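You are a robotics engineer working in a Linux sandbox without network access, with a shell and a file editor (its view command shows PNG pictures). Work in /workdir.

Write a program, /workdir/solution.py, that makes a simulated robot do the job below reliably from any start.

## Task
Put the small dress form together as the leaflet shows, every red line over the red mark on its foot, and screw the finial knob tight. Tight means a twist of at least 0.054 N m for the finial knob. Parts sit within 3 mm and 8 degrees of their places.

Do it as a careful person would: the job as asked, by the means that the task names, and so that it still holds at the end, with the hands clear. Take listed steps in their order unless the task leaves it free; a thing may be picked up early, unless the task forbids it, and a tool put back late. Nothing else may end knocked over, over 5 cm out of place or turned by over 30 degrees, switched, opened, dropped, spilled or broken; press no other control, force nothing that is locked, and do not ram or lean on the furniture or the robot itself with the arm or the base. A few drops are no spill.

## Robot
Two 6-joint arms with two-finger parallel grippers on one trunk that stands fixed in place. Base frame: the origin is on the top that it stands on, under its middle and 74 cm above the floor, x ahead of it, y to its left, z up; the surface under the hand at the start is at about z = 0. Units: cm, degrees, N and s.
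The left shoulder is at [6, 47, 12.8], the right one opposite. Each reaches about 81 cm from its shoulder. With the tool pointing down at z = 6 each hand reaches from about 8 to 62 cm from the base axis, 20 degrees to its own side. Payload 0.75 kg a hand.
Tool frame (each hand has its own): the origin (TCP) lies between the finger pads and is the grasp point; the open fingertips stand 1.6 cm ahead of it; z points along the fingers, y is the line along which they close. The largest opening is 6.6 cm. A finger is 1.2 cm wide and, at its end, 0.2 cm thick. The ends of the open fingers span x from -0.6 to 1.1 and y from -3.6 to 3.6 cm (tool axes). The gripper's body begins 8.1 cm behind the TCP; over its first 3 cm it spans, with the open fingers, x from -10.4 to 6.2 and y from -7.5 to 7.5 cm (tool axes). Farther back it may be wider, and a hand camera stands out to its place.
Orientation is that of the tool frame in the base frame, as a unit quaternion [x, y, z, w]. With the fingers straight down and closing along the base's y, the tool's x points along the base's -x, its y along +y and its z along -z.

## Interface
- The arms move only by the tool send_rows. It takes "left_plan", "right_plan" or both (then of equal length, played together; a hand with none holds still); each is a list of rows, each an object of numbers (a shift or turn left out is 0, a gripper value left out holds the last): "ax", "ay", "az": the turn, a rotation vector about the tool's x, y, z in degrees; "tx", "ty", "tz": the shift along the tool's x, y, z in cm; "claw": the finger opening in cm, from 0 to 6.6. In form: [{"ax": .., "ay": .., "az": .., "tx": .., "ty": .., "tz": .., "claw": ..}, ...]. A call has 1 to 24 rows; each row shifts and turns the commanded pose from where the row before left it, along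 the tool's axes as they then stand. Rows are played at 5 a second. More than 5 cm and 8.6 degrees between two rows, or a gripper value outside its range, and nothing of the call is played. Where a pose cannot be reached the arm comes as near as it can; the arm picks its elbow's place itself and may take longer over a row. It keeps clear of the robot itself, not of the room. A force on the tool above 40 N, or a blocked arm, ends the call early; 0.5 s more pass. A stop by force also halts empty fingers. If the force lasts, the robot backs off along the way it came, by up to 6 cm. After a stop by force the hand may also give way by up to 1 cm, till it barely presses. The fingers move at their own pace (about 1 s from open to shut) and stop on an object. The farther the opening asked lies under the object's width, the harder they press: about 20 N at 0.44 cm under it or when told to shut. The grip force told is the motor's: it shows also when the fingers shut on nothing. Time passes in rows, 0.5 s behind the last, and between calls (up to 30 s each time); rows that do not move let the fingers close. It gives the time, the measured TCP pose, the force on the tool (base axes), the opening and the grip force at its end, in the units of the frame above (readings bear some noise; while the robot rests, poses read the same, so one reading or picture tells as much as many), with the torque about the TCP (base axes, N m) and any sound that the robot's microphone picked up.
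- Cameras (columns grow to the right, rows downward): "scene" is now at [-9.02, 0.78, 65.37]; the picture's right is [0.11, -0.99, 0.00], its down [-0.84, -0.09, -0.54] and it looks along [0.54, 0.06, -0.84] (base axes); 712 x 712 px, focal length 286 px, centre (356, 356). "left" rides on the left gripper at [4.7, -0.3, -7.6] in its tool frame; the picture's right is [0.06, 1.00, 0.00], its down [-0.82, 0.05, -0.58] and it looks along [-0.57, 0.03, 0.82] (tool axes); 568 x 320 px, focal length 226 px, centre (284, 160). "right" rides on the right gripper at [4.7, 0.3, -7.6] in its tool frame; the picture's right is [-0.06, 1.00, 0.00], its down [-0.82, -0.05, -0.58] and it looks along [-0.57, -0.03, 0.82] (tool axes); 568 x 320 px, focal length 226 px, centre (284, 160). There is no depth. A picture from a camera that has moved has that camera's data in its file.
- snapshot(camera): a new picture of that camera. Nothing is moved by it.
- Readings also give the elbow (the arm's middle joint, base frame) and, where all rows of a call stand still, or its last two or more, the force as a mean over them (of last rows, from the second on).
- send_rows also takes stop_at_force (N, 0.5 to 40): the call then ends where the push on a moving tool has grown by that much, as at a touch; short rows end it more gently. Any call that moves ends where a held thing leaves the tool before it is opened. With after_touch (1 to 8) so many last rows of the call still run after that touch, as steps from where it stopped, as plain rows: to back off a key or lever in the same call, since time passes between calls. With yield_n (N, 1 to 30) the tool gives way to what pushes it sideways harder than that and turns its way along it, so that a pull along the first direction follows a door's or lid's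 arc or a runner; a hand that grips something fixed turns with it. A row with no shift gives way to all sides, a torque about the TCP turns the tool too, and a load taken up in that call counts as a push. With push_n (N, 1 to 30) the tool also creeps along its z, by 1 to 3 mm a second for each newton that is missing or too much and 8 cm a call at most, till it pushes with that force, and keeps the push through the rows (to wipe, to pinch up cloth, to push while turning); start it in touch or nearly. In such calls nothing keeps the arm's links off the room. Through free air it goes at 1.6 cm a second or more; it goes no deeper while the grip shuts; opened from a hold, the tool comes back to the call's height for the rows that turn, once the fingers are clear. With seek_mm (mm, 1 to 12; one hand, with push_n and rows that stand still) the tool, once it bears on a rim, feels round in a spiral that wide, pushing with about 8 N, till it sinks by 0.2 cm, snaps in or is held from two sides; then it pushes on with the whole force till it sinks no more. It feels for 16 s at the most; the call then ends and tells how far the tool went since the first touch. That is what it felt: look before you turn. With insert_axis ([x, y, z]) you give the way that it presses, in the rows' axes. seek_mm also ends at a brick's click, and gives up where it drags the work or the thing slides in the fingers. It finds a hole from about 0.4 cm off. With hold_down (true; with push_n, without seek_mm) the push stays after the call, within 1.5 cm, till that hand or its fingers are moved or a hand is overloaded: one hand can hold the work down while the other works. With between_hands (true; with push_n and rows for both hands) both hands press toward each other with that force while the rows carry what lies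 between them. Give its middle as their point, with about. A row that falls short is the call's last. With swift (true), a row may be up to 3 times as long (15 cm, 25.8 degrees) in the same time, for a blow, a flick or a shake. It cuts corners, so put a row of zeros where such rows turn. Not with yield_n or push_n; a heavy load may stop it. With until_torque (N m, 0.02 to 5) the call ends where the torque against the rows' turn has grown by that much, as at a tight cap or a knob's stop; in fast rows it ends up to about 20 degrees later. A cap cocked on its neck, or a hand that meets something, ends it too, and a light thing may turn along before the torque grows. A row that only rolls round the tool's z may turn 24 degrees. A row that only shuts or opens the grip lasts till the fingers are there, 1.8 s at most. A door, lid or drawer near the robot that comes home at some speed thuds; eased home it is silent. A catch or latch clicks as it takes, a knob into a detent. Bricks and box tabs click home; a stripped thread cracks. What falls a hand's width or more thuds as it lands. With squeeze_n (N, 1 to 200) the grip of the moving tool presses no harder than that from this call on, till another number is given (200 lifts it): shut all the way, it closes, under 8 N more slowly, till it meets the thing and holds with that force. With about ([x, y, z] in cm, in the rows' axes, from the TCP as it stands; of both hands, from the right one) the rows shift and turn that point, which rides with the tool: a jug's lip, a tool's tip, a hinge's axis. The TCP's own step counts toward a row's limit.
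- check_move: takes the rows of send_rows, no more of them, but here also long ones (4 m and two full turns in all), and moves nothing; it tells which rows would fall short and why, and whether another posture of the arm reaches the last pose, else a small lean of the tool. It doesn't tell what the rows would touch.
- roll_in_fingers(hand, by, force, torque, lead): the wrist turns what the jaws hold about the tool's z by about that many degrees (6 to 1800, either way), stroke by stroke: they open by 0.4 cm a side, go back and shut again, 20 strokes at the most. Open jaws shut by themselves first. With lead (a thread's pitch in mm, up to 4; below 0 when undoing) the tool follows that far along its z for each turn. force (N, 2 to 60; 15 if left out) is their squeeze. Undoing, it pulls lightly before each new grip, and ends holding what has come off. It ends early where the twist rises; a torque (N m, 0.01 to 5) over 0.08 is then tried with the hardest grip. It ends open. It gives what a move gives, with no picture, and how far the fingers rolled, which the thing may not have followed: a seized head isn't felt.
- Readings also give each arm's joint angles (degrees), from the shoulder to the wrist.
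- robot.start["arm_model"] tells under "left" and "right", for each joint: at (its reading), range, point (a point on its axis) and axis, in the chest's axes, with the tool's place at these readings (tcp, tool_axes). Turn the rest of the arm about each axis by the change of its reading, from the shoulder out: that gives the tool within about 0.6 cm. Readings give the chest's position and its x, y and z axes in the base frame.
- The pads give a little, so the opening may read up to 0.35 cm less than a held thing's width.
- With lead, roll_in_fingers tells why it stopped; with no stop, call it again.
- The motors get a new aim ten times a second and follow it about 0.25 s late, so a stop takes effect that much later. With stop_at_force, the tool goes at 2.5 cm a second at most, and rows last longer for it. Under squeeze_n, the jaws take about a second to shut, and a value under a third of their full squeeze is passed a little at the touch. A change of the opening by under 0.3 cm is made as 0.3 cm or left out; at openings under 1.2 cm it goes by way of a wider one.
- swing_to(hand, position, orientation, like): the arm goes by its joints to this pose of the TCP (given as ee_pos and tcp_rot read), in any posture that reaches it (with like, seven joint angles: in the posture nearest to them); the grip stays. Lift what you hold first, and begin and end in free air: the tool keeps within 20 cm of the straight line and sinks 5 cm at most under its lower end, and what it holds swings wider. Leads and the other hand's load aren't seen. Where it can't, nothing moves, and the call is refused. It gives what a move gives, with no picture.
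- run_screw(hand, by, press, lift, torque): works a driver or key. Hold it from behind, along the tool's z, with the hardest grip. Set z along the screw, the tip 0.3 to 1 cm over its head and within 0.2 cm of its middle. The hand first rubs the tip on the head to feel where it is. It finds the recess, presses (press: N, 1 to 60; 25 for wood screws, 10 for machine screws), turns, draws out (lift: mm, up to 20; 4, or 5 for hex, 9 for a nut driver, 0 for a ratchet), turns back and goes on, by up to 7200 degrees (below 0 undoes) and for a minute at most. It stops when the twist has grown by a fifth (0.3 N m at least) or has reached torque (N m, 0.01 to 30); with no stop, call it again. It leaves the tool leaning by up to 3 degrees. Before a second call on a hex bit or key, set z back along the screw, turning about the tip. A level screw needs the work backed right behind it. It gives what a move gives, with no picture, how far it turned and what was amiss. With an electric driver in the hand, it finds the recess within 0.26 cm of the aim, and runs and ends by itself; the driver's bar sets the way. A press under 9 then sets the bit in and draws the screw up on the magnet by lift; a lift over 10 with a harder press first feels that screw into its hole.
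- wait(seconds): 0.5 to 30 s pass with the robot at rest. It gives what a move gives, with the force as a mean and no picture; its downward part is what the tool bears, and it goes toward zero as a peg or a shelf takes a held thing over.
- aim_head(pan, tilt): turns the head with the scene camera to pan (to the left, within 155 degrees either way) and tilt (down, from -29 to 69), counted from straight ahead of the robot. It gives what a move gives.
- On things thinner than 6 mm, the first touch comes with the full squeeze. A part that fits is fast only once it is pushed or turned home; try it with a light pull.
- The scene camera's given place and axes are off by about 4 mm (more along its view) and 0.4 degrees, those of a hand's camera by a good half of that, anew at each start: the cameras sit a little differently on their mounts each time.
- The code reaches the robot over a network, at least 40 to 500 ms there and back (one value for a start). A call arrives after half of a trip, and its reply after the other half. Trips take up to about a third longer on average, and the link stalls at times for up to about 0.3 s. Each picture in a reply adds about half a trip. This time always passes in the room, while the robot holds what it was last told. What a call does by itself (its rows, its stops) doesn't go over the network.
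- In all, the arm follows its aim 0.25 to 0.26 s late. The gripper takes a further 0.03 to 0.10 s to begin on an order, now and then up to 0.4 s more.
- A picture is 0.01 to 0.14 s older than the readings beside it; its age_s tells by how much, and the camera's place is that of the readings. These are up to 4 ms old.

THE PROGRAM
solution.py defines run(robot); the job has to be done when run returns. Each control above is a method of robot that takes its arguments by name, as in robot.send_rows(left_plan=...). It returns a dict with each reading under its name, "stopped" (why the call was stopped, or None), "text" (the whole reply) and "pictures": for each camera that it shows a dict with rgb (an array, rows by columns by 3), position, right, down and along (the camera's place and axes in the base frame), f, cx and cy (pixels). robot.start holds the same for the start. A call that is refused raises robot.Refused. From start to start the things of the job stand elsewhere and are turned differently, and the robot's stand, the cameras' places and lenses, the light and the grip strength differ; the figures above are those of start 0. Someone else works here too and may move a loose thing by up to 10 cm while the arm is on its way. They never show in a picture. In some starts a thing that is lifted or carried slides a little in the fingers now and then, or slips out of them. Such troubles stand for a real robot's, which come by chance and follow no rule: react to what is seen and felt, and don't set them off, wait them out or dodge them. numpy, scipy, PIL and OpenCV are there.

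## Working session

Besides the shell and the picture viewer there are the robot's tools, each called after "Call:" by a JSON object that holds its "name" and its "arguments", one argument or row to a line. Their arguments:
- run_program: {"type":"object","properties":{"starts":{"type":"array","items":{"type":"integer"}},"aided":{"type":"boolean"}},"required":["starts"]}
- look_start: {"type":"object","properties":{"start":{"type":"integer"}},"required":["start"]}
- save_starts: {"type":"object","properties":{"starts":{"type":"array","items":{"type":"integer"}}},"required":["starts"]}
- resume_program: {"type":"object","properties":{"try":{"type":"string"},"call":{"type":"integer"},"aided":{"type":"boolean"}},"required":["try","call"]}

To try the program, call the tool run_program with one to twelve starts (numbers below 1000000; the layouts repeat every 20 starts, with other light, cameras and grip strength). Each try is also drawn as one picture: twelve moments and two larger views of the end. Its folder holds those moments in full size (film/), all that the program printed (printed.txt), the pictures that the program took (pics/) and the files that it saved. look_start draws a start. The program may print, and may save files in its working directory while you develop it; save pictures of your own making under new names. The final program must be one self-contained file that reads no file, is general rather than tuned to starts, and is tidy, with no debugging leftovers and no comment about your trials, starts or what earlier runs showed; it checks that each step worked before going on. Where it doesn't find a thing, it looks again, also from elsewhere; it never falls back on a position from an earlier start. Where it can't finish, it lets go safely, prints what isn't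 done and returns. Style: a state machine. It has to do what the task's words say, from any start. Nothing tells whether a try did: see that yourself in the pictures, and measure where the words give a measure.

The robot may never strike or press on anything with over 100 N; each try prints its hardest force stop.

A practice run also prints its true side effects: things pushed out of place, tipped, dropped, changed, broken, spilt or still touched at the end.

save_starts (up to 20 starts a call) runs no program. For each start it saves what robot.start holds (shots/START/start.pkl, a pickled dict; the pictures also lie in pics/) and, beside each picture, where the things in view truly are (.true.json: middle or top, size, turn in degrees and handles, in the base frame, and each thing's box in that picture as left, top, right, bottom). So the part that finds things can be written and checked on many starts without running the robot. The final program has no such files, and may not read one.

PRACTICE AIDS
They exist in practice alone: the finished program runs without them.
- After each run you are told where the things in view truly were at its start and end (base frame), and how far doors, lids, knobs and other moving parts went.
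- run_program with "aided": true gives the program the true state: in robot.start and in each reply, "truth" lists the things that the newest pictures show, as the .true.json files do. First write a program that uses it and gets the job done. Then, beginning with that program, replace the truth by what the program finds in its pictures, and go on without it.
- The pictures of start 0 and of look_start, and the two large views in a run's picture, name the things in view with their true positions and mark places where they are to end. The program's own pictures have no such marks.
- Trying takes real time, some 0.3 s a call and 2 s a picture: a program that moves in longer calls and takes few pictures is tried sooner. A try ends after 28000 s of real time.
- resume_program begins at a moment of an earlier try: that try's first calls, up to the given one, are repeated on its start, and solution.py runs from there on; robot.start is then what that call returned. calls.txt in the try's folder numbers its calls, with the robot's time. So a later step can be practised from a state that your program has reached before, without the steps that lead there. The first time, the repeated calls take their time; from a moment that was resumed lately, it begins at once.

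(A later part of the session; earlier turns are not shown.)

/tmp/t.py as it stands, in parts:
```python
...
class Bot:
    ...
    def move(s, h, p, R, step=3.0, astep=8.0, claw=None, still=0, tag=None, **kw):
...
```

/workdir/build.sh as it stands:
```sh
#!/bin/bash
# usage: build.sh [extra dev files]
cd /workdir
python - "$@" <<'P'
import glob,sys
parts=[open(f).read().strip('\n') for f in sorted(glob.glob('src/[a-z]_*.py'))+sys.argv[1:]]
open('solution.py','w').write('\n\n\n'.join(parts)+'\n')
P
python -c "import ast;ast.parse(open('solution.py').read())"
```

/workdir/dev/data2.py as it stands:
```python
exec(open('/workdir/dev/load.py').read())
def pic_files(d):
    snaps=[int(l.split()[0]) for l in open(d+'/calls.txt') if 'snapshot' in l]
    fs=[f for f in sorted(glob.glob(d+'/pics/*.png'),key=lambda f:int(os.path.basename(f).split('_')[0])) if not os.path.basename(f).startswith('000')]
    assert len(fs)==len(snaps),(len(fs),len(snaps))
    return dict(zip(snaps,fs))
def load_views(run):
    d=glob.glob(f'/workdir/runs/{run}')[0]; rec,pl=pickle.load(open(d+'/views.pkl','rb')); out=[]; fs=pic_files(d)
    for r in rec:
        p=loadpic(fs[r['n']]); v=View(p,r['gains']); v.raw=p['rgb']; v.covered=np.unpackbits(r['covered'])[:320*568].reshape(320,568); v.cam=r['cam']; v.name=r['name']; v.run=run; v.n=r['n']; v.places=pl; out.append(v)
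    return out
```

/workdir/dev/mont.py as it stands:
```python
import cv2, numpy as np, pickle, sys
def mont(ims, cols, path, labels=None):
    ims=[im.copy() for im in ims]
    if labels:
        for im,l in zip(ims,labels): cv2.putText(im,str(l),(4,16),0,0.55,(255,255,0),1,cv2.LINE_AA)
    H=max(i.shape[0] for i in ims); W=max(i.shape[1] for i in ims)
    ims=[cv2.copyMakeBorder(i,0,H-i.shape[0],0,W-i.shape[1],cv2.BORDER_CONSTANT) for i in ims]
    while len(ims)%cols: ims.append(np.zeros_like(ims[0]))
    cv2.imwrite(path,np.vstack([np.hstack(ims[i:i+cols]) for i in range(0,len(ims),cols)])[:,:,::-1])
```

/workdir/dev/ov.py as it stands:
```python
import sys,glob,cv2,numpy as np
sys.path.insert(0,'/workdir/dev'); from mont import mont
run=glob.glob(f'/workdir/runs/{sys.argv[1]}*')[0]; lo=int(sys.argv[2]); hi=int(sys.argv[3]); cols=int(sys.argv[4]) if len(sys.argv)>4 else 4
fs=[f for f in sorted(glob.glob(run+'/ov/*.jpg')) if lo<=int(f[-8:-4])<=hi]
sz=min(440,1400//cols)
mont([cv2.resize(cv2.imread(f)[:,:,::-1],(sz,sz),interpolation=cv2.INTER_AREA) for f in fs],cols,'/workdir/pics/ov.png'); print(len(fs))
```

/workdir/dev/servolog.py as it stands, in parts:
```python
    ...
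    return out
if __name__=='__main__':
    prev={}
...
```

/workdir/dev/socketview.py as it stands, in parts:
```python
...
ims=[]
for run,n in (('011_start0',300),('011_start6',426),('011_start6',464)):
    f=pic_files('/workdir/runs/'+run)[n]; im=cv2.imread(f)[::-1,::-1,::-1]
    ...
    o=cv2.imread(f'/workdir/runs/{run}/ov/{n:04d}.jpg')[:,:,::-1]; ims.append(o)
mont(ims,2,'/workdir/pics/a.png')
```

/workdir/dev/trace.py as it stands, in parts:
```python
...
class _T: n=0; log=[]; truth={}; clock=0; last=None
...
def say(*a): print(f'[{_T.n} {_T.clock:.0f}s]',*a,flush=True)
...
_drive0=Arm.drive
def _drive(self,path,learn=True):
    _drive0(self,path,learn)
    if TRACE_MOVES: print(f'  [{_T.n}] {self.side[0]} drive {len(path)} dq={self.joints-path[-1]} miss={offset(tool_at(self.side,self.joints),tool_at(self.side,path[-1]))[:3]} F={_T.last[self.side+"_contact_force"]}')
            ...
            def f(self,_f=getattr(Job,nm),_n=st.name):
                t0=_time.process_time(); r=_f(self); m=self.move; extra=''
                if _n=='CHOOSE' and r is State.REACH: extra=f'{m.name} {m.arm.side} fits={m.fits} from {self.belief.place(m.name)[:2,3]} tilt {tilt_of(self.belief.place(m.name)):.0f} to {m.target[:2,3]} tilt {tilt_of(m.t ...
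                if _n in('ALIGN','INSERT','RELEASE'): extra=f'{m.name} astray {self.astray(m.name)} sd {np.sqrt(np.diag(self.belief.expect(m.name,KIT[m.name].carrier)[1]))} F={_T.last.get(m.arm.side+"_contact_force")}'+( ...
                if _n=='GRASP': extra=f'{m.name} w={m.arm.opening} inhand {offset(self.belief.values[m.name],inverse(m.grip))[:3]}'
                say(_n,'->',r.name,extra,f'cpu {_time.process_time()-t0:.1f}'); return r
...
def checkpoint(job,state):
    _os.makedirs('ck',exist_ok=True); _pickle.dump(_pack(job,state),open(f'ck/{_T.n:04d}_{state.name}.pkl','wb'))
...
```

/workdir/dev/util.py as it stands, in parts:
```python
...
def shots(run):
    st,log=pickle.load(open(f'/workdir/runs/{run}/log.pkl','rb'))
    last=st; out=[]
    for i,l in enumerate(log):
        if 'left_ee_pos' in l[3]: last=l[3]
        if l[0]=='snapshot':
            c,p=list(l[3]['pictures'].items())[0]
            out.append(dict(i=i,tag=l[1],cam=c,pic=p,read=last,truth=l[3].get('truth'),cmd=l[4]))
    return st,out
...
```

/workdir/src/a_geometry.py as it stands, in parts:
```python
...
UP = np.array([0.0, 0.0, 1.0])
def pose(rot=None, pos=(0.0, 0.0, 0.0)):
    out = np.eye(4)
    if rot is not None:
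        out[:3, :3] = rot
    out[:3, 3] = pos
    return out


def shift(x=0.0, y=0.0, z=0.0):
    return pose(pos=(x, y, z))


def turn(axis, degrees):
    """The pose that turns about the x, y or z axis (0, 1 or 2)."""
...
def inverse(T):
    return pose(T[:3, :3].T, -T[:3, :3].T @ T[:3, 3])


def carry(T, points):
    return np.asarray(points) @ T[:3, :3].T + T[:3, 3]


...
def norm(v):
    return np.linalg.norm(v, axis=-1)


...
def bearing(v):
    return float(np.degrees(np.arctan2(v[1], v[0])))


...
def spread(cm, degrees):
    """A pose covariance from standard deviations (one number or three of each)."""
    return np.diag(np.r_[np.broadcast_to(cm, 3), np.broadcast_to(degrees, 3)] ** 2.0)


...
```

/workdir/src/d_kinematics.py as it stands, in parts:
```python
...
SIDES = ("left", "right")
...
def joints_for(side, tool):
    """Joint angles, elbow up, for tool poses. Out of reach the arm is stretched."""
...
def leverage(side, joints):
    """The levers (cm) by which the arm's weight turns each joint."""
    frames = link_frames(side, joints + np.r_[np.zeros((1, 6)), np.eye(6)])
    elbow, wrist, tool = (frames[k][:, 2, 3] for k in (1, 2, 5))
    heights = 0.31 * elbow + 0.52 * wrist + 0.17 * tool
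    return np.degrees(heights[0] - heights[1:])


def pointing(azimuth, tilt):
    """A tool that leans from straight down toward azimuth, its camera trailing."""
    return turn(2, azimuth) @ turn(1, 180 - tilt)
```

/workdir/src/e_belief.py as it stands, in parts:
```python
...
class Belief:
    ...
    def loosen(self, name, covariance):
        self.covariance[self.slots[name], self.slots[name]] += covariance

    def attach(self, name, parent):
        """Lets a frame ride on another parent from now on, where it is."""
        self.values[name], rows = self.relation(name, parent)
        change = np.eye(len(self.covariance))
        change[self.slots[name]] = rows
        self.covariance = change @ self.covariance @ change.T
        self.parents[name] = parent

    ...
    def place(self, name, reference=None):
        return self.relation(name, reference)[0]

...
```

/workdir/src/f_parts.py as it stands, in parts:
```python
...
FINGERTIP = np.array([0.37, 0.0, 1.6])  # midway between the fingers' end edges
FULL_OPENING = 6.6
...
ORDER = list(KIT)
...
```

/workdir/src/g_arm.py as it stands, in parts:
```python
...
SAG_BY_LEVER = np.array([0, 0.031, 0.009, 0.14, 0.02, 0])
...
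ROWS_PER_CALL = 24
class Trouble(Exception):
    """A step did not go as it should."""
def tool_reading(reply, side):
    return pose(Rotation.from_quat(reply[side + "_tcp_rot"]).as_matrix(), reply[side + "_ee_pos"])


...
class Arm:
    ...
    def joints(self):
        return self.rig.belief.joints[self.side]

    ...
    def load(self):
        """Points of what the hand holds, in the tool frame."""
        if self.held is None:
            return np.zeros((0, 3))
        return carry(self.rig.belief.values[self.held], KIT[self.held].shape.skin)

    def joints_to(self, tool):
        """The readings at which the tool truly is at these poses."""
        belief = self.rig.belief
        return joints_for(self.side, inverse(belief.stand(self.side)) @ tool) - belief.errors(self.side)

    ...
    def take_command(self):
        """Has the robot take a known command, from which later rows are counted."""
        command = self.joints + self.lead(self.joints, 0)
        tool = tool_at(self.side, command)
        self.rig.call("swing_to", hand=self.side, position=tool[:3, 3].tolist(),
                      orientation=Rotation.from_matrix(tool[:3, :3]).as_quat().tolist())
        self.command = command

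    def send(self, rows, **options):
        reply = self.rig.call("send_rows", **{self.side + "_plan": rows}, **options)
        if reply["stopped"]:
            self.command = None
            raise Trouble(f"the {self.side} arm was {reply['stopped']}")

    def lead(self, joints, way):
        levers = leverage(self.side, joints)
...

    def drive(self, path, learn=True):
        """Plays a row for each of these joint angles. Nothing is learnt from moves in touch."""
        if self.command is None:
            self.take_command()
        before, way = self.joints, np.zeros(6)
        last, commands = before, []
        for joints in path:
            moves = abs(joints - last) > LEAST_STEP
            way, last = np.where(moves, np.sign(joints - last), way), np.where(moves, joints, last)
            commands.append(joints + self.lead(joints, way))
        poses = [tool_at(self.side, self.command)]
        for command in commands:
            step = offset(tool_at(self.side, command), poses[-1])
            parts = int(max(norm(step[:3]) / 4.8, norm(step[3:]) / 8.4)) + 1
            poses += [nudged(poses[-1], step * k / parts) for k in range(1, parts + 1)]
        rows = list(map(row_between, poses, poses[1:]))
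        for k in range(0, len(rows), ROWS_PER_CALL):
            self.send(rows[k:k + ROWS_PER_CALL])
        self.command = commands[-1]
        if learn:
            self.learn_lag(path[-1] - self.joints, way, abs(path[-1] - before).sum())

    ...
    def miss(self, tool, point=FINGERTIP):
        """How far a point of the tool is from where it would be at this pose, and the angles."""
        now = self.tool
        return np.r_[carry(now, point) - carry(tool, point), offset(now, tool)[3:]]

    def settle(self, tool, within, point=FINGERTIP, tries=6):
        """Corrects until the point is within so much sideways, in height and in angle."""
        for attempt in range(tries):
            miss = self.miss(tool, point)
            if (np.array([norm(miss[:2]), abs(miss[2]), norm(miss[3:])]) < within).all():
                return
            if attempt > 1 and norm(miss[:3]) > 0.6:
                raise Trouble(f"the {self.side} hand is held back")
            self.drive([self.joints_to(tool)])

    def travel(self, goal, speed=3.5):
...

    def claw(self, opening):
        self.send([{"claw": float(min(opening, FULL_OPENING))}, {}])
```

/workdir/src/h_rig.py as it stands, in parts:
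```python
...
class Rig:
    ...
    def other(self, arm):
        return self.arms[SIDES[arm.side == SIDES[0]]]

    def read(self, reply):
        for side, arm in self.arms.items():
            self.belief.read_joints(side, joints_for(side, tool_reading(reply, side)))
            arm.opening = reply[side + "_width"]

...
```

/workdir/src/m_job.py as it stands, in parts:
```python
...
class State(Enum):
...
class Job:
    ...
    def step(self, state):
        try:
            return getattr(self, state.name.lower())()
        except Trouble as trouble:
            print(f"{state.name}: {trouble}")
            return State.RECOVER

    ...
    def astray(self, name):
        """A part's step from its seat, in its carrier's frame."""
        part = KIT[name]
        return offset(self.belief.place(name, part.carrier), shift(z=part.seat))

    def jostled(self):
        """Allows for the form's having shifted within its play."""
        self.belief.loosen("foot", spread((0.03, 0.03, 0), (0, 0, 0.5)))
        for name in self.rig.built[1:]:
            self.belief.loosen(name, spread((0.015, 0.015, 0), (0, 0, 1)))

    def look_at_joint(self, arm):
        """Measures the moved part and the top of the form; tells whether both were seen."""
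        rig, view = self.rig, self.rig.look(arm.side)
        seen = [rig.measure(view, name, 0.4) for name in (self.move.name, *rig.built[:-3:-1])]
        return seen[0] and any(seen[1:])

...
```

Call:
{"name": "resume_program", "arguments": {
  "try": "011_start6",
  "call": 458,
  "aided": true
}}

```text
start 6: the program ran to its end; ended at 908 s after 50 calls; force stops 0; side effects: none; picture: runs/012_start6/film.png
truly, at the start (base frame, cm): dress form foot middle [46.2, -6.4, 2.3], turned 27.0 degrees; turned column middle [22.6, 1.3, 4.8], turned -145.0 degrees; hem cage middle [22.4, 14.3, 3.0], turned -7.0 degrees; hip section middle [47.4, -22.3, 3.5], turned 85.0 degrees; waist section middle [44.2, 34.7, 3.2], turned -52.0 degrees; bust section middle [40.5, 8.9, 3.6], turned 87.0 degrees; shoulder section middle [22.3, -24.1, 3.2], turned 148.0 degrees; neck section middle [33.7, 35.2, 2.5], turned 112.0 degrees; finial knob middle [47.9, -38.2, 2.2], turned -51.0 degrees; dress form work board middle [36.6, -2.7, 0.5], turned -91.0 degrees; dress form leaflet middle [65.8, -6.4, 13.3], turned -91.0 degrees
truly, at the end (base frame, cm): dress form foot middle [27.7, -10.6, 2.3], turned 19.0 degrees; turned column middle [27.7, -10.6, 6.4], turned -74.0 degrees; hem cage middle [27.7, -10.7, 7.0], turned -167.0 degrees; hip section middle [27.7, -10.5, 11.7], turned 12.0 degrees; waist section middle [27.7, -10.5, 15.4], turned 8.0 degrees; bust section middle [27.7, -11.0, 19.2], turned 4.0 degrees; shoulder section middle [27.7, -10.8, 23.0], turned 0.0 degrees; neck section middle [27.7, -10.6, 25.7], turned 0.0 degrees; finial knob middle [27.7, -10.6, 27.9], turned 51.0 degrees; dress form work board middle [36.6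, -2.7, 0.5], turned -91.0 degrees; dress form leaflet middle [65.8, -6.4, 13.3], turned -91.0 degrees
7 share=0.67 moved=[ 0.02  0.03  0.03  0.    0.07 -0.13]
[500 898s] knob [   0.06    0.11    0.4    -3.     -4.66 -178.15] [ 59.39  27.09  43.86  -2.14 108.49 -31.3 ] [ 27.78 -11.11  29.95] 0.0 [0.03, -0.05, 0.0] [0.3, -0.8, -1.0] [('foot', 19.0), ('column', -74.0), ('hem cage', -167.0), ('hip', 12.0), ('waist', 8.0), ('bust', 4.0), ('shoulder', 0.0), ('neck', 0.0), ('knob', 51.0)] [27.9, -10.4, 27.9]
  [501] roll_in_fingers -> the jaws are shut, and hold nothing | fingers rolled: 0.0 strokes: 0 stopped: the jaws are shut, and hold nothing

  [502] l knob n=63 share=0.74 moved=[ 0.06  0.08  0.02 -0.28 -0.15 -0.  ]
  [502] l neck n=71 share=0.66 moved=[-0.02 -0.07 -0.03 -0.02  0.02  0.05]
  [502] l shoulder n=125 share=0.65 moved=[ 0.01  0.03  0.03  0.01  0.06 -0.09]
[502 901s] knob [   0.08    0.14    0.41   -2.66   -4.96 -178.13] [ 59.38  27.08  43.86  -2.14 108.51 -31.14] [ 27.78 -11.12  29.96] 0.0 [0.03, -0.06, 0.02] [-0.3, 0.0, -1.0] [('foot', 19.0), ('column', -74.0), ('hem cage', -167.0), ('hip', 12.0), ('waist', 8.0), ('bust', 4.0), ('shoulder', 0.0), ('neck', 0.0), ('knob', 51.0)] [27.9, -10.4, 27.9]
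  [503] roll_in_fingers -> the jaws are shut, and hold nothing | fingers rolled: 0.0 strokes: 0 stopped: the jaws are shut, and hold nothing

  [504] l knob n=62 share=0.77 moved=[ 0.03  0.04  0.01 -0.33  0.03 -0.01]
  [504] l neck n=70 share=0.63 moved=[-0.03 -0.05 -0.02 -0.03  0.01 -0.04]
  [504] l shoulder n=124 share=0.65 moved=[ 0.01  0.02  0.02  0.01  0.05 -0.12]
[504 903s] knob [   0.09    0.16    0.42   -2.66   -5.37 -178.09] [ 59.38  27.08  43.86  -2.14 108.51 -31.14] [ 27.78 -11.12  29.96] 0.0 [0.03, -0.04, -0.02] [0.2, -0.7, -0.4] [('foot', 19.0), ('column', -74.0), ('hem cage', -167.0), ('hip', 12.0), ('waist', 8.0), ('bust', 4.0), ('shoulder', 0.0), ('neck', 0.0), ('knob', 51.0)] [27.9, -10.4, 27.9]
  [506] r drive 10 dq=[-0.01  0.5  -1.03 -0.1   0.85 -0.03] miss=[ 0.02 -0.03  0.1 ] F=[-3.7, -5.6, -4.1]
  [507] l knob n=73 share=0.78 moved=[-0.04 -0.1  -0.04  1.76 -0.56  2.1 ]
  [507] l neck n=73 share=0.64 moved=[0.02 0.01 0.02 0.01 0.02 0.06]
  [507] l shoulder n=125 share=0.69 moved=[ 0.02  0.05  0.01  0.    0.05 -0.01]
  [508] r knob n=71 share=0.71 moved=[-0.11 -0.17 -0.05  1.27 -0.72  1.  ]
  [508] r neck n=64 share=0.53 moved=[ 0.01  0.02 -0.01  0.   -0.01 -0.01]
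  [508] r shoulder n=139 share=0.76 moved=[ 0.   -0.    0.01  0.02  0.01 -0.17]
[508 907s] built ['foot', 'column', 'hem cage', 'hip', 'waist', 'bust', 'shoulder', 'neck']
```

```bash
cd /workdir; grep -vE '^  \[[0-9]+\] [lr] (neck|shoulder)' runs/012_start6/printed.txt | cut -c1-420 | head -70; python dev/ov.py 012 463 496 6
```

```text
  [459] r drive 8 dq=[-0.16 -0.03  0.24  0.2  -0.31 -0.63] miss=[-0.01 -0.06 -0.1 ] F=[0.0, 0.7, -3.4]
  [461] r drive 28 dq=[-0.2  -0.    0.19  0.26 -0.07 -0.29] miss=[ 0.05 -0.04 -0.1 ] F=[0.7, 1.8, 3.0]
  [463] l drive 22 dq=[ 0.13  0.34 -0.42  0.    0.2  -0.06] miss=[ 0.16  0.   -0.1 ] F=[-4.7, 5.2, -2.1]
  [464] r knob n=127 share=0.75 moved=[0.03 0.03 0.05 1.68 0.07 0.31]
  [465] l knob n=26 share=0.69 moved=[-0.03 -0.03 -0.13 -0.12  0.11 -0.05]
  [466] r drive 4 dq=[ 0.07  0.03  0.2  -0.09 -0.04  0.14] miss=[-0.02  0.   -0.12] F=[-0.7, -0.4, 0.9]
  [467] r knob n=128 share=0.74 moved=[ 0.03  0.01  0.07 -0.   -0.   -0.  ]
  [468] l knob n=25 share=0.51 moved=[-0.01  0.01 -0.02 -0.04  0.    0.  ]
  [469] r drive 1 dq=[ 0.1   0.21 -0.23 -0.2  -0.03  0.05] miss=[ 0.05  0.1  -0.04] F=[0.2, -0.8, -0.4]
  [470] r drive 1 dq=[-0.32 -0.24  0.29  0.15  0.01 -0.26] miss=[ 0.1  -0.21  0.03] F=[4.6, 7.9, 4.2]
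  [471] r drive 1 dq=[-0.02 -0.47  0.69 -0.13 -0.36  0.08] miss=[-0.02 -0.15  0.01] F=[-2.9, -3.8, -3.2]
  [472] r drive 1 dq=[ 0.01 -0.17  0.36 -0.14 -0.32  0.1 ] miss=[ 0.04 -0.02 -0.05] F=[-2.9, -5.9, -4.2]
  [473] r knob n=130 share=0.72 moved=[ 0.03  0.01  0.06 -0.01 -0.   -0.01]
  [474] l knob n=22 share=0.50 moved=[ 0.   -0.   -0.01 -0.    0.02 -0.01]
  [475] r drive 1 dq=[ 0.11  0.02  0.16 -0.16 -0.14 -0.15] miss=[-0.01  0.04 -0.1 ] F=[-4.0, -5.8, -5.5]
  [476] r knob n=130 share=0.73 moved=[ 0.03  0.01  0.06 -0.07 -0.    0.02]
  [477] l knob n=26 share=0.58 moved=[-0.01  0.01  0.   -0.   -0.01 -0.02]
  [478] r drive 1 dq=[ 0.22  0.11 -0.05 -0.17 -0.01 -0.07] miss=[-0.07  0.09 -0.05] F=[-2.2, -4.2, -3.5]
  [479] r drive 1 dq=[-0.09  0.01  0.11  0.    0.07 -0.08] miss=[ 0.04 -0.07 -0.06] F=[2.2, 4.2, 1.0]
  [480] r drive 1 dq=[-0.07 -0.   -0.64  0.02  0.27  0.03] miss=[ 0.05 -0.01  0.32] F=[-2.4, -4.0, -5.0]
  [481] r drive 1 dq=[ 0.03 -0.05 -0.07  0.12 -0.18 -0.04] miss=[-0.02  0.08  0.07] F=[1.5, 3.2, 3.0]
  [482] r drive 1 dq=[ 0.05  0.09  0.24  0.1   0.1  -0.02] miss=[-0.09 -0.01 -0.19] F=[-1.0, -0.4, -0.2]
  [483] r drive 1 dq=[ 0.01  0.12 -0.73  0.01  0.24 -0.12] miss=[0.03 0.08 0.27] F=[-0.1, -0.1, -2.9]
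  [484] r knob n=130 share=0.71 moved=[ 0.03  0.01  0.05 -0.04  0.02  0.01]
  [485] l knob n=31 share=0.68 moved=[-0.    0.01 -0.01 -0.01 -0.02 -0.01]
[485 705s] ALIGN -> INSERT knob astray [ 0.07 -0.07  1.6   0.28 -0.35  0.38] sd [0.02 0.01 0.02 0.21 0.19 4.59] F=None true [27.8, -10.8, 29.1] yaw 63.0 tilt 1 cpu 1.6
  [486] r drive 4 dq=[ 0.17 -0.23 -0.12 -0.18 -0.09  0.12] miss=[-0.06  0.03  0.24] F=[3.6, 6.5, 4.2]
  [487] r drive 4 dq=[-0.06 -0.5   0.17  0.05 -0.21  0.12] miss=[-0.03 -0.1   0.29] F=[3.5, 6.8, 5.9]
  [488] l knob n=23 share=0.54 moved=[ 0.12 -0.04  0.01  0.84 -1.88  0.03]
[488 709s] INSERT -> SCREW knob astray [ 0.05 -0.02  0.56  0.4  -2.5   0.15] sd [0.09 0.07 0.04 0.96 1.76 5.12] F=None true [27.8, -11.0, 28.1] yaw 63.0 tilt 1 cpu 0.1
[488 709s] before [  60.08   26.77   46.75   -2.93  105.92 -139.85] cmd [  60.09   25.57   46.43   -2.92  106.14 -139.85] {'name': 'finial knob', 'centre': [27.8, -11.0, 28.1], 'size': [2.7, 2.7, 2.5], 'yaw': 63.0, 'tilt': 1, 'foot_top_z': [26.9, 29.4]}
  [489] roll_in_fingers -> None | fingers rolled: 360.0 strokes: 3
clock: 736.7
left_ee_pos: [32.51, -3.25, 30.51]
left_tcp_rot: [0.77, 0.481, -0.364, 0.208]
left_contact_force: [-0.7, 0.2, 0.7]
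left_mean force: [-0.65, 0.54, 0.11]
left_wrist_torque: [0.01, 0.0, 0.02]
left_width: 6.59
left_finger_force: 0.1
left_joint angles: [47.6, 32.6, 0.0, 40.7, 46.0, 86.8, -62.7]
left_elbow: [20.29, 31.41, 34.89]
right_ee_pos: [28.15, -10.54, 28.75]
right_tcp_rot: [-0.171, 0.985, -0.01, 0.023]
right_contact_force: [1.9, 1.8, 1.1]
right_mean force: [1.13, 2.4, 1.67]
right_wrist_torque: [0.01, -0.07, 0.0]
right_width: 6.15
right_finger_force: 0.0
right_joint angles: [60.0, 15.2, 0.0, 58.3, -2.8, 105.8, 39.5]
right_elbow: [12.79, -35.2, 40.19]
chest position: [0.0, -0.0, 12.8]
chest axes: [[1.0, 0.0, 0.0], [0.0, 1.0, 0.0], [0.0, 0.0, 1.0]]
head pan, tilt: [3.5, 53.8]
fingers rolled: 360.0
strokes: 3
  [490] l knob n=75 share=0.75 moved=[-0.03  0.31 -0.14  0.43 -4.2   0.33]
[490 737s] knob [  -0.05   -0.05    0.5     1.03    0.03 -178.61] [ 60.01  26.38  47.19  -2.86 105.61  39.52] [ 27.61 -10.78  28.81] 6.15 [0.01, -0.07, 0.0] [1.9, 1.8, 1.1] [('foot', 19.0), ('column', -74.0), ('hem cage', -164.0), ('hip', 16.0), ('waist', 15.0), ('bust', 14.0), ('shoulder', 10.0), ('neck', 6.0), ('knob', 65.0)] [27.8, -10.6, 28.1]
  [491] roll_in_fingers -> None | fingers rolled: 360.0 strokes: 4

  [492] l knob n=78 share=0.73 moved=[ 0.02  0.1  -0.05  0.25  0.03 -0.03]
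[492 782s] knob [  -0.03   -0.03    0.43    1.15    0.82 -178.54] [ 59.98  26.67  46.54  -2.67 106.25  38.36] [ 27.57 -10.77  28.93] 6.55 [0.0, -0.08, -0.06] [-0.2, -0.2, -0.6] [('foot', 19.0), ('column', -74.0), ('hem cage', -165.0), ('hip', 14.0), ('waist', 14.0), ('bust', 10.0), ('shoulder', 6.0), ('neck', 2.0), ('knob', 69.0)] [27.8, -10.6, 28.0]
  [493] roll_in_fingers -> the grip shut on nothing | fingers rolled: 329.0 strokes: 4 stopped: the grip shut on nothing

  [494] l knob n=48 share=0.74 moved=[-0.12 -0.06 -0.01  1.02 -0.53 -0.14]
[494 860s] knob [   0.01   -0.02    0.31    1.63    2.3  -178.55] [ 59.45  26.74  44.57  -2.29 107.95  89.  ] [ 27.75 -11.14  29.86] 1.15 [0.15, -0.02, 0.04] [-0.9, -2.5, 0.5] [('foot', 19.0), ('column', -74.0), ('hem cage', -167.0), ('hip', 12.0), ('waist', 8.0), ('bust', 4.0), ('shoulder', 0.0), ('neck', -3.0), ('knob', 106.0)] [27.4, -11.0, 27.9]
  [495] roll_in_fingers -> the grip shut on nothing | fingers rolled: 60.0 strokes: 1 stopped: the grip shut on nothing

  [496] l knob n=63 share=0.69 moved=[ 0.17  0.26 -0.03 -3.74  3.22  0.45]
[496 894s] knob [   0.03    0.02    0.34   -3.1    -2.6  -178.31] [ 59.43  27.2   43.75  -2.23 108.64 -31.29] [ 27.78 -11.11  29.93] 0.0 [0.07, -0.04, -0.02] [0.1, -1.5, -1.1] [('foot', 19.0), ('column', -74.0), ('hem cage', -167.0), ('hip', 12.0), ('waist', 8.0), ('bust', 4.0), ('shoulder', 0.0), ('neck', 0.0), ('knob', 50.0)] [27.9, -10.4, 27.9]
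15
```

View /workdir/pics/ov.png

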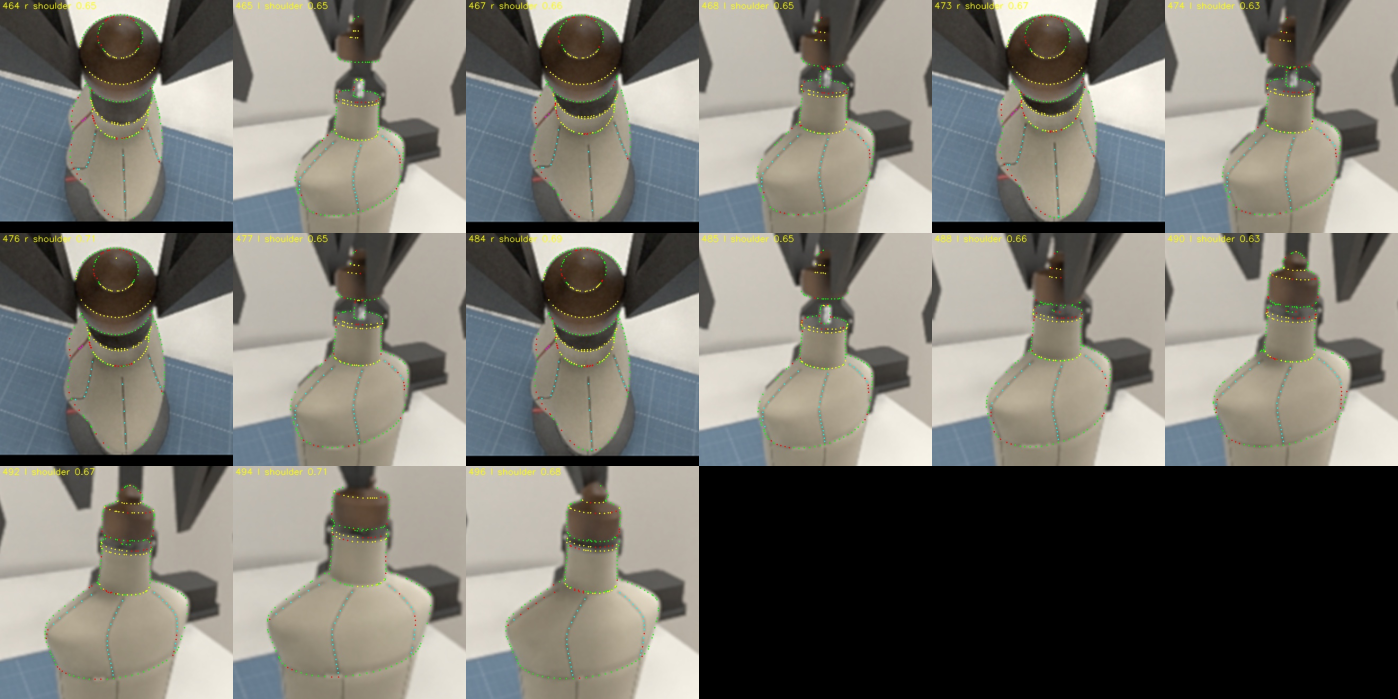

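```bash
cd /workdir; cat > dev/servo2.py <<'P'
exec(open('/workdir/dev/load.py').read())
def moves(run):
    L=pickle.load(open(f'/workdir/runs/{run}/log.pkl','rb')); cmd={}; q={}; out=[]
    for i,(c,k,r) in enumerate(L):
        if 'left_ee_pos' not in r: continue
        new={s:joints_for(s,tool_reading(r,s)) for s in SIDES}
        if c=='swing_to': cmd[k['hand']]=pose(Rotation.from_quat(k['orientation']).as_matrix(),k['position'])
        elif c=='send_rows':
            for s in SIDES:
                if s+'_plan' in k and s in cmd:
                    c0=joints_for(s,cmd[s]); cp=c0
                    for row in k[s+'_plan']:
                        cp=joints_for(s,cmd[s])
                        cmd[s]=cmd[s]@pose(Rotation.from_rotvec([row.get(a,0) for a in('ax','ay','az')],degrees=True).as_matrix(),[row.get(a,0) for a in('tx','ty','tz')])
                    if s in q: out.append(dict(run=run,n=i+1,side=s,rows=len(k[s+'_plan']),claw='claw' in k[s+'_plan'][0],c0=c0,cp=cp,c1=joints_for(s,cmd[s]),q0=q[s],q1=new[s],w=r[s+'_width'],lev=leverage(s,new[s])))
        else: cmd={}
        q=new
    return out
def scatter(xs,ys,cs,lim,title,size=440):
    im=np.full((size,size,3),255,np.uint8); f=lambda x,y:(int((x-lim[0])/(lim[1]-lim[0])*size),int(size-(y-lim[2])/(lim[3]-lim[2])*size))
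    for v in np.arange(-3,3.1,.5): cv2.line(im,f(v,-9),f(v,9),(225,225,225) if v else (0,0,0)); cv2.line(im,f(-9,v),f(9,v),(225,225,225) if v else (0,0,0))
    for x,y,c in zip(xs,ys,cs): cv2.circle(im,f(x,y),2,c,-1)
    cv2.putText(im,title,(5,15),0,.5,(0,0,0)); return im
if __name__=='__main__':
    ims=[]
    for j in (0,1,2,4):
      for run,side,hi in (('011_start0','left',320),('011_start6','right',999),('011_start0','left',9999)):
        M=[m for m in moves(run) if m['side']==side and m['rows']==1 and m['n']<hi]
        xs=[m['c1'][j]-m['q0'][j]+SAG_BY_LEVER[j]*m['lev'][j] for m in M]; ys=[m['q1'][j]-m['q0'][j] for m in M]
        cs=[(int(np.clip((m['q0'][2]-40)*5,0,255)),0,int(255-np.clip((m['q0'][2]-40)*5,0,255))) for m in M]
        ims.append(scatter(xs,ys,cs,(-1.6,1.6,-1.2,1.2),f'{run} joint {j}',340))
    mont(ims,3,'/workdir/pics/a.png')
P
python dev/servo2.py
```

```text
(no output)
```

View /workdir/pics/a.png

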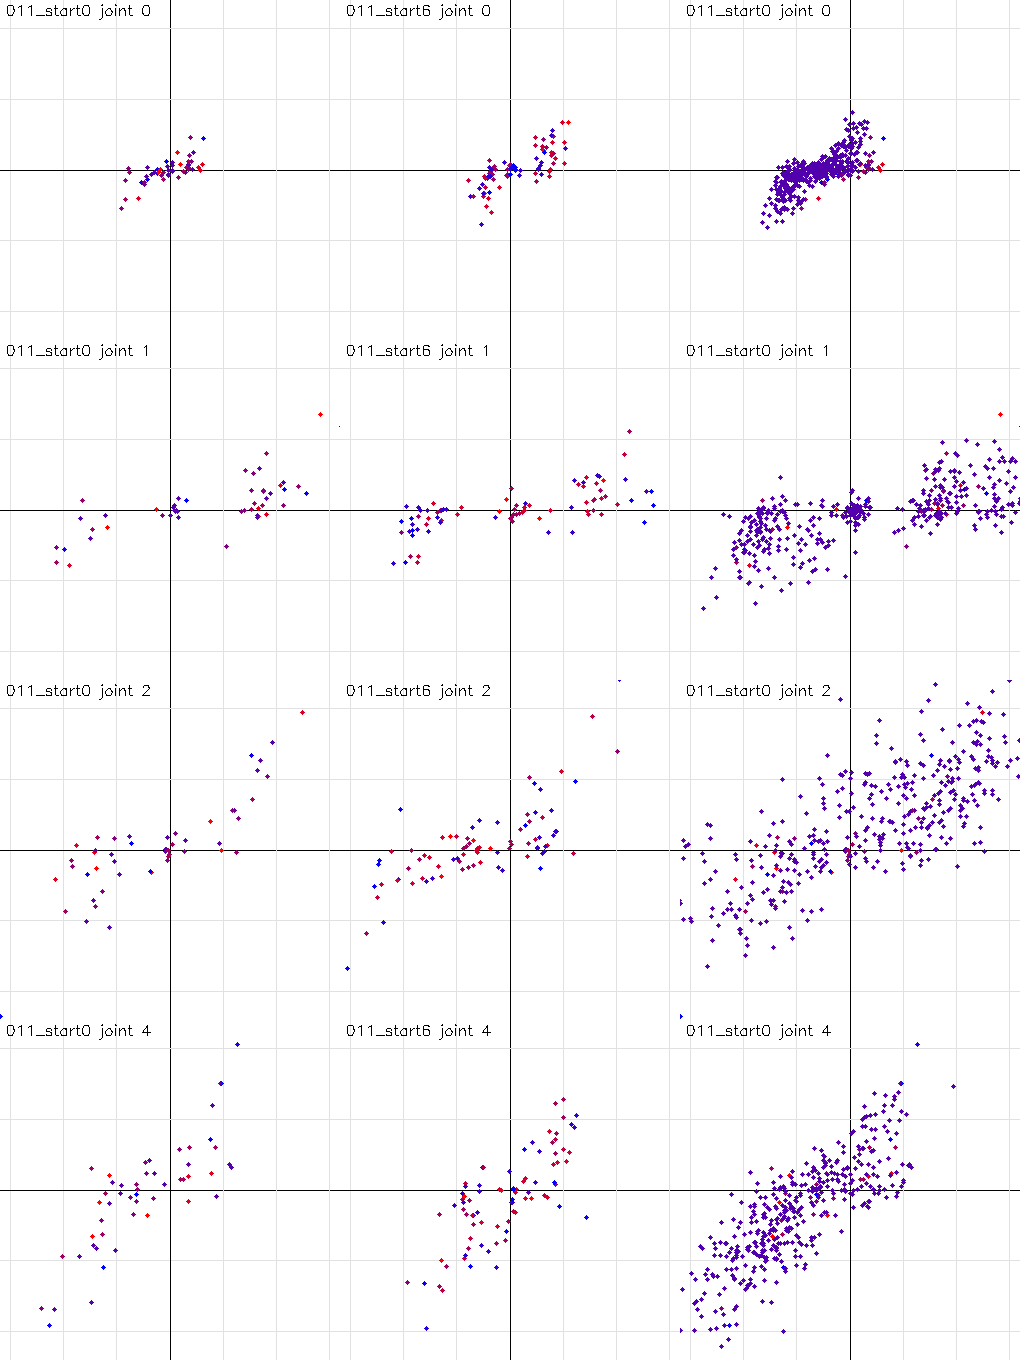

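```bash
cd /workdir; cat > dev/servo3.py <<'P'
__name__='x'
exec(open('/workdir/dev/servo2.py').read()); exec(open('/workdir/dev/data2.py').read())
run='011_start0'; d='/workdir/runs/'+run
L=pickle.load(open(d+'/log.pkl','rb')); fs=pic_files(d); st=pickle.load(open('/workdir/shots/0/start.pkl','rb'))
def told(p): return pose(Rotation.from_matrix(np.array([p['right'],p['down'],p['along']]).T).as_matrix(),p['position'])
mount=inverse(tool_reading(st,'left'))@told(st['pictures']['left'])
M={m['n']:m for m in moves(run) if m['side']=='left'}
for n in range(395,440):
    c,k,r=L[n-1]
    if n in M:
        m=M[n]; print(n,m['rows'],'t',r['clock'],'cmd',m['c1'][[0,1,2,4]],'q',m['q1'][[0,1,2,4]],'lag',(m['c1']-m['q1'])[[0,1,2,4]],r['left_joint angles'],r['left_ee_pos'],r['left_contact_force'])
    elif c=='snapshot' and k['camera']=='left':
        p=json.load(open(fs[n][:-4]+'.json')); T=told(p)@inverse(mount); print(n,'   snap',' '*38,joints_for('left',T)[[0,1,2,4]],T[:3,3])
P
python dev/servo3.py
```

```text
396 6 t 545.3 cmd [-58.38  19.22  56.72 100.12] q [-58.07  20.91  56.44 100.62] lag [-0.31 -1.69  0.28 -0.5 ] [58.1, 9.7, 0.0, 67.6, 0.9, 100.7, 78.7] [27.39, 12.14, 27.99] [5.3, -7.1, 4.0]
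397 1 t 546.1 cmd [-58.21  19.15  57.24  99.69] q [-58.09  20.85  56.8  100.32] lag [-0.12 -1.7   0.44 -0.64] [58.1, 9.7, 0.0, 68.0, 0.8, 100.4, 78.7] [27.38, 12.13, 27.85] [5.1, -7.4, 4.7]
398 1 t 546.8 cmd [-58.05  19.86  57.31  99.62] q [-57.99  20.86  57.08 100.04] lag [-0.06 -1.    0.23 -0.42] [58.0, 9.6, 0.0, 68.2, 0.9, 100.1, 78.1] [27.46, 12.14, 27.7] [1.2, -2.9, 1.8]
399    snap                                        [-57.99  20.84  57.12 100.06] [27.46 12.17 27.7 ]
401 4 t 548.7 cmd [-58.41  18.86  58.98  98.27] q [-58.08  20.13  58.81  98.42] lag [-0.33 -1.28  0.17 -0.15] [58.1, 9.0, 0.0, 69.9, 0.9, 98.6, 78.2] [27.38, 12.14, 27.33] [3.8, -6.0, 5.2]
402 4 t 550.1 cmd [-58.26  20.14  59.84  97.54] q [-58.04  19.99  59.17  97.63] lag [-0.22  0.15  0.67 -0.09] [58.1, 8.8, 0.0, 70.3, 0.9, 97.7, 78.3] [27.45, 12.01, 27.26] [1.7, -4.2, 16.1]
404 6 t 552.1 cmd [-57.74  21.06  55.18 101.04] q [-57.78  21.31  55.94 101.  ] lag [ 0.04 -0.25 -0.75  0.04] [57.8, 10.1, 0.0, 67.2, 1.5, 101.0, 77.7] [27.42, 12.05, 27.97] [-4.0, 5.5, -4.2]
405 6 t 553.9 cmd [-57.75  21.55  52.73 103.  ] q [-57.56  21.93  53.29 103.07] lag [-0.18 -0.38 -0.57 -0.07] [57.6, 10.6, 0.0, 64.6, 1.7, 103.0, 77.6] [27.54, 12.08, 28.88] [-4.3, 5.0, -5.6]
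407    snap                                        [-57.56  21.86  53.34 103.06] [27.53 12.11 28.9 ]
409 6 t 557.1 cmd [-58.45  19.21  56.81 100.08] q [-58.13  21.01  56.35 100.67] lag [-0.31 -1.8   0.46 -0.59] [58.1, 9.8, 0.0, 67.5, 1.0, 100.8, 77.4] [27.33, 12.07, 27.97] [4.4, -7.5, 3.5]
410 1 t 557.9 cmd [-58.07  19.1   57.38  99.62] q [-58.07  20.92  56.94 100.23] lag [-0.   -1.82  0.44 -0.62] [58.0, 9.7, 0.0, 68.1, 0.9, 100.3, 77.2] [27.41, 12.13, 27.73] [3.6, -6.7, 4.1]
411    snap                                        [-58.01  20.88  57.03 100.22] [27.43 12.18 27.71]
413 4 t 559.8 cmd [-58.2   18.77  59.1   98.19] q [-58.05  20.48  58.29  99.07] lag [-0.16 -1.71  0.81 -0.88] [58.0, 9.2, 0.0, 69.6, 0.9, 99.0, 77.2] [27.41, 12.17, 27.35] [4.2, -7.4, 4.3]
415 4 t 561.4 cmd [-58.85  20.5   55.87 100.48] q [-58.37  20.78  56.53 100.46] lag [-0.48 -0.28 -0.65  0.02] [58.4, 9.6, 0.0, 67.7, 0.3, 100.5, 77.2] [27.36, 12.12, 28.04] [-3.4, 3.3, -3.0]
416 6 t 563.2 cmd [-58.85  20.99  53.44 102.43] q [-58.38  21.35  54.04 102.38] lag [-0.47 -0.36 -0.6   0.04] [58.4, 10.2, 0.0, 65.2, 0.3, 102.4, 77.2] [27.38, 12.08, 28.91] [-3.2, 5.0, -4.5]
418    snap                                        [-58.37  21.41  53.97 102.45] [27.41 12.09 28.9 ]
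420 6 t 566.5 cmd [-58.05  19.14  56.89 100.01] q [-57.84  20.78  56.54 100.51] lag [-0.21 -1.65  0.35 -0.5 ] [57.8, 9.5, 0.0, 67.8, 0.9, 100.5, 77.0] [27.53, 12.25, 28.03] [3.5, -5.7, 3.1]
421 1 t 567.2 cmd [-58.43  20.53  57.39  99.58] q [-57.99  20.71  57.42  99.85] lag [-0.43 -0.18 -0.03 -0.28] [58.0, 9.5, 0.0, 68.6, 0.9, 99.9, 76.9] [27.42, 12.18, 27.63] [0.1, -2.2, 2.8]
422 1 t 568.0 cmd [-58.26  20.58  56.31 100.07] q [-57.98  20.78  57.34 100.01] lag [-0.28 -0.2  -1.04  0.06] [58.0, 9.6, 0.0, 68.5, 1.0, 100.1, 76.9] [27.4, 12.19, 27.62] [-2.0, 5.0, -3.4]
423 1 t 568.8 cmd [-58.26  20.6   56.18  99.88] q [-58.    21.07  56.6  100.21] lag [-0.26 -0.47 -0.42 -0.33] [58.0, 9.9, 0.0, 67.8, 0.9, 100.2, 76.9] [27.49, 12.03, 27.8] [-3.9, 5.7, -4.5]
424 1 t 569.6 cmd [-58.26  19.09  57.28  99.68] q [-58.03  20.99  56.81 100.08] lag [-0.23 -1.9   0.47 -0.4 ] [58.0, 9.8, 0.0, 68.0, 1.0, 100.1, 77.2] [27.46, 12.04, 27.75] [3.6, -6.1, 3.1]
425 1 t 570.4 cmd [-58.1   19.02  57.37  99.87] q [-57.87  20.75  56.98 100.15] lag [-0.23 -1.73  0.39 -0.28] [57.9, 9.5, 0.0, 68.2, 1.0, 100.1, 77.1] [27.49, 12.21, 27.83] [3.6, -6.4, 2.5]
426 1 t 571.1 cmd [-58.48  20.47  57.39  99.67] q [-58.15  20.71  57.46  99.81] lag [-0.33 -0.24 -0.07 -0.14] [58.1, 9.5, 0.0, 68.6, 0.9, 99.8, 77.1] [27.33, 12.12, 27.61] [0.0, -1.0, 1.1]
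427    snap                                        [-58.07  20.68  57.5   99.82] [27.34 12.15 27.61]
429 1 t 572.4 cmd [-58.09  20.54  56.31 100.23] q [-58.02  20.98  56.79 100.47] lag [-0.06 -0.45 -0.48 -0.24] [58.0, 9.8, 0.0, 67.9, 0.9, 100.5, 77.0] [27.4, 12.16, 27.76] [-3.4, 5.1, -4.5]
430 1 t 573.2 cmd [-58.07  19.06  57.33  99.66] q [-57.92  20.68  57.12 100.04] lag [-0.15 -1.62  0.21 -0.38] [57.9, 9.5, 0.0, 68.2, 0.9, 100.1, 76.9] [27.48, 12.22, 27.81] [3.2, -6.9, 4.0]
431 1 t 574.0 cmd [-58.41  20.55  56.38  99.88] q [-58.12  20.66  57.16 100.01] lag [-0.29 -0.12 -0.78 -0.13] [58.1, 9.5, 0.0, 68.4, 0.9, 100.0, 77.0] [27.36, 12.15, 27.8] [-3.3, 5.2, -3.7]
432 1 t 574.7 cmd [-58.04  20.62  56.34 100.08] q [-58.13  20.68  57.13 100.02] lag [ 0.09 -0.06 -0.8   0.06] [58.1, 9.5, 0.0, 68.3, 0.9, 100.0, 77.0] [27.36, 12.14, 27.8] [-2.3, 4.9, -3.2]
433 1 t 575.5 cmd [-57.98  20.69  56.3   99.91] q [-58.09  20.91  56.99 100.08] lag [ 0.11 -0.23 -0.69 -0.17] [58.1, 9.6, 0.0, 68.3, 0.9, 100.0, 77.0] [27.4, 12.08, 27.71] [-3.5, 3.2, -3.6]
434 1 t 576.3 cmd [-57.94  19.24  57.24  99.91] q [-57.8   20.85  57.13 100.16] lag [-0.14 -1.62  0.11 -0.25] [57.8, 9.6, 0.0, 68.3, 0.9, 100.2, 77.0] [27.52, 12.24, 27.68] [3.4, -6.4, 3.3]
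435    snap                                        [-57.78  20.83  57.17 100.17] [27.54 12.28 27.67]
437 1 t 577.5 cmd [-58.35  19.92  56.32  99.68] q [-57.98  20.81  56.91 100.02] lag [-0.36 -0.89 -0.59 -0.34] [58.0, 9.6, 0.0, 68.1, 0.9, 100.1, 77.1] [27.48, 12.11, 27.83] [-1.8, 3.5, -2.9]
438 1 t 578.3 cmd [-58.2   19.92  57.3   99.9 ] q [-58.    20.82  57.05 100.13] lag [-0.2  -0.89  0.25 -0.22] [58.0, 9.6, 0.0, 68.2, 1.0, 100.2, 77.1] [27.43, 12.16, 27.75] [0.9, -0.7, 0.3]
439    snap                                        [-57.95  20.78  57.08 100.16] [27.43 12.19 27.75]
```

```bash
cd /workdir; head -3 runs/012_start6/calls.txt; sed -n '28,33p' runs/012_start6/calls.txt; tail -2 runs/012_start6/calls.txt; ls runs/012_start6/ck; python - <<'P'
p='/workdir/src/g_arm.py'; s=open(p).read()
s=s.replace('''            self.drive([self.joints_to(tool)])
''','''            self.drive([self.joints_to(tool)], ease=3)
''')
s=s.replace('''    def drive(self, path, learn=True):
        """Plays a row for each of these joint angles. Nothing is learnt from moves in touch."""''','''    def drive(self, path, learn=True, ease=1):
        """Plays ease rows for each of these joint angles. Nothing is learnt from moves in touch."""''')
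s=s.replace('''parts = int(max(norm(step[:3]) / 4.8, norm(step[3:]) / 8.4)) + 1''','''parts = int(max(norm(step[:3]) / 4.8, norm(step[3:]) / 8.4)) + ease''')
s=s.replace('''            raise Trouble(f"the {self.side} arm was {reply['stopped']}")
''','''            raise Trouble(f"the {self.side} arm was {reply['stopped']}")
        return reply
''')
s=s.replace('''    def claw(self, opening):
        self.send([{"claw": float(min(opening, FULL_OPENING))}, {}])''','''    def roll(self, angle, pace):
        """Turns the last joint alone to angle, by pace degrees a row. Gives the twist at the end."""
        if self.command is None:
            self.take_command()
        by = angle - self.command[5]
        count = min(int(abs(by) / pace) + 1, ROWS_PER_CALL - 2)
        reply = self.send([{"az": float(by / count)}] * count + [{}, {}])
        self.command[5] = angle
        return -float(self.tool[:3, 2] @ reply[self.side + "_wrist_torque"])

    def claw(self, opening, squeeze=200):
        self.send([{"claw": float(min(opening, FULL_OPENING))}, {}], squeeze_n=squeeze)''')
open(p,'w').write(s)
p='/workdir/dev/trace.py'; s=open(p).read()
s=s.replace('''def _drive(self,path,learn=True):
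    _drive0(self,path,learn)''','''def _drive(self,path,*a,**k):
    _drive0(self,path,*a,**k)''')
open(p,'w').write(s)
P
cat > dev/x4.py <<'P'
RESUME='/workdir/runs/012_start6/ck/0488_SCREW.pkl'
def _yaws(): return [_T.truth[n]['yaw'] for n in ORDER if n in _T.truth]
def _regrip(self,angle,squeeze):
    rig=self.rig; arm=self.move.arm; eye=rig.other(arm); B=self.belief
    arm.claw(2.64+1.4)
    if arm.held: B.attach('knob','neck'); arm.held=None
    B.loosen('knob',spread((.05,.05,.1),(1,1,0))); self.jostled()
    arm.roll(angle,23)
    self.look_at_joint(eye); self.look_at_joint(arm)
    knob=B.place('knob'); now=arm.tool
    tool=shift(*carry(knob,UP*1.0))@turn(2,bearing(now[:3,1])-90)@pointing(0,0)@shift(0,0,0.7-FINGERTIP[2])
    say('gap',self.astray('knob')[:5],'miss',arm.miss(tool,np.array([0,0,.9])),_yaws(),_T.truth['knob']['centre'])
    arm.settle(tool,(0.1,0.2,1.2),np.array([0,0,.9]))
    arm.claw(0,squeeze); say('grip',arm.opening,_T.last[arm.side+'_finger_force'],'miss',arm.miss(tool,np.array([0,0,.9])))
def _roll(self,angle,pace):
    arm=self.move.arm; t=arm.roll(angle,pace); r=_T.last
    say(f'roll to {angle:.0f} twist {t:.3f} lag {angle-arm.joints[5]:.2f}',r[arm.side+'_wrist_torque'],r[arm.side+'_contact_force'],arm.tool[:3,3],arm.opening,r[arm.side+'_finger_force'],[l for l in r['text'].split('\n') if 'sound' in l or 'mean' in l and arm.side in l])
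    return t
def _screw(self):
    rig=self.rig; arm=self.move.arm; eye=rig.other(arm)
    _roll(self,0,15); _roll(self,160,15)
    for k in range(9):
        _regrip(self,-160,8)
        gap=self.astray('knob')[2]; t=0
        for a in ((0,160) if gap>0.15 else range(-120,161,40)):
            t=_roll(self,a,18 if gap>.15 else 6)
            if abs(t)>0.05 and abs(_roll(self,a+0.1,1))>0.05: break
        else: continue
        break
    checkpoint(self,State.SCREW)
    _regrip(self,-100,8)
    for a in range(-97,-60,3): _roll(self,a,1)
    _regrip(self,-100,16)
    return State.DONE
Job.screw=_screw
MAX_CALLS=80
P
./build.sh dev/trace.py dev/x3.py dev/x4.py
```

```text
1 0.8 s swing_to
2 0.9 s snapshot
3 1.0 s snapshot
28 40.9 s send_rows
29 45.5 s send_rows
30 45.6 s snapshot
31 47.5 s send_rows
32 47.5 s snapshot
33 49.0 s send_rows
507 907.2 s snapshot
508 907.4 s snapshot
0458_ALIGN.pkl
0485_INSERT.pkl
0488_SCREW.pkl
```

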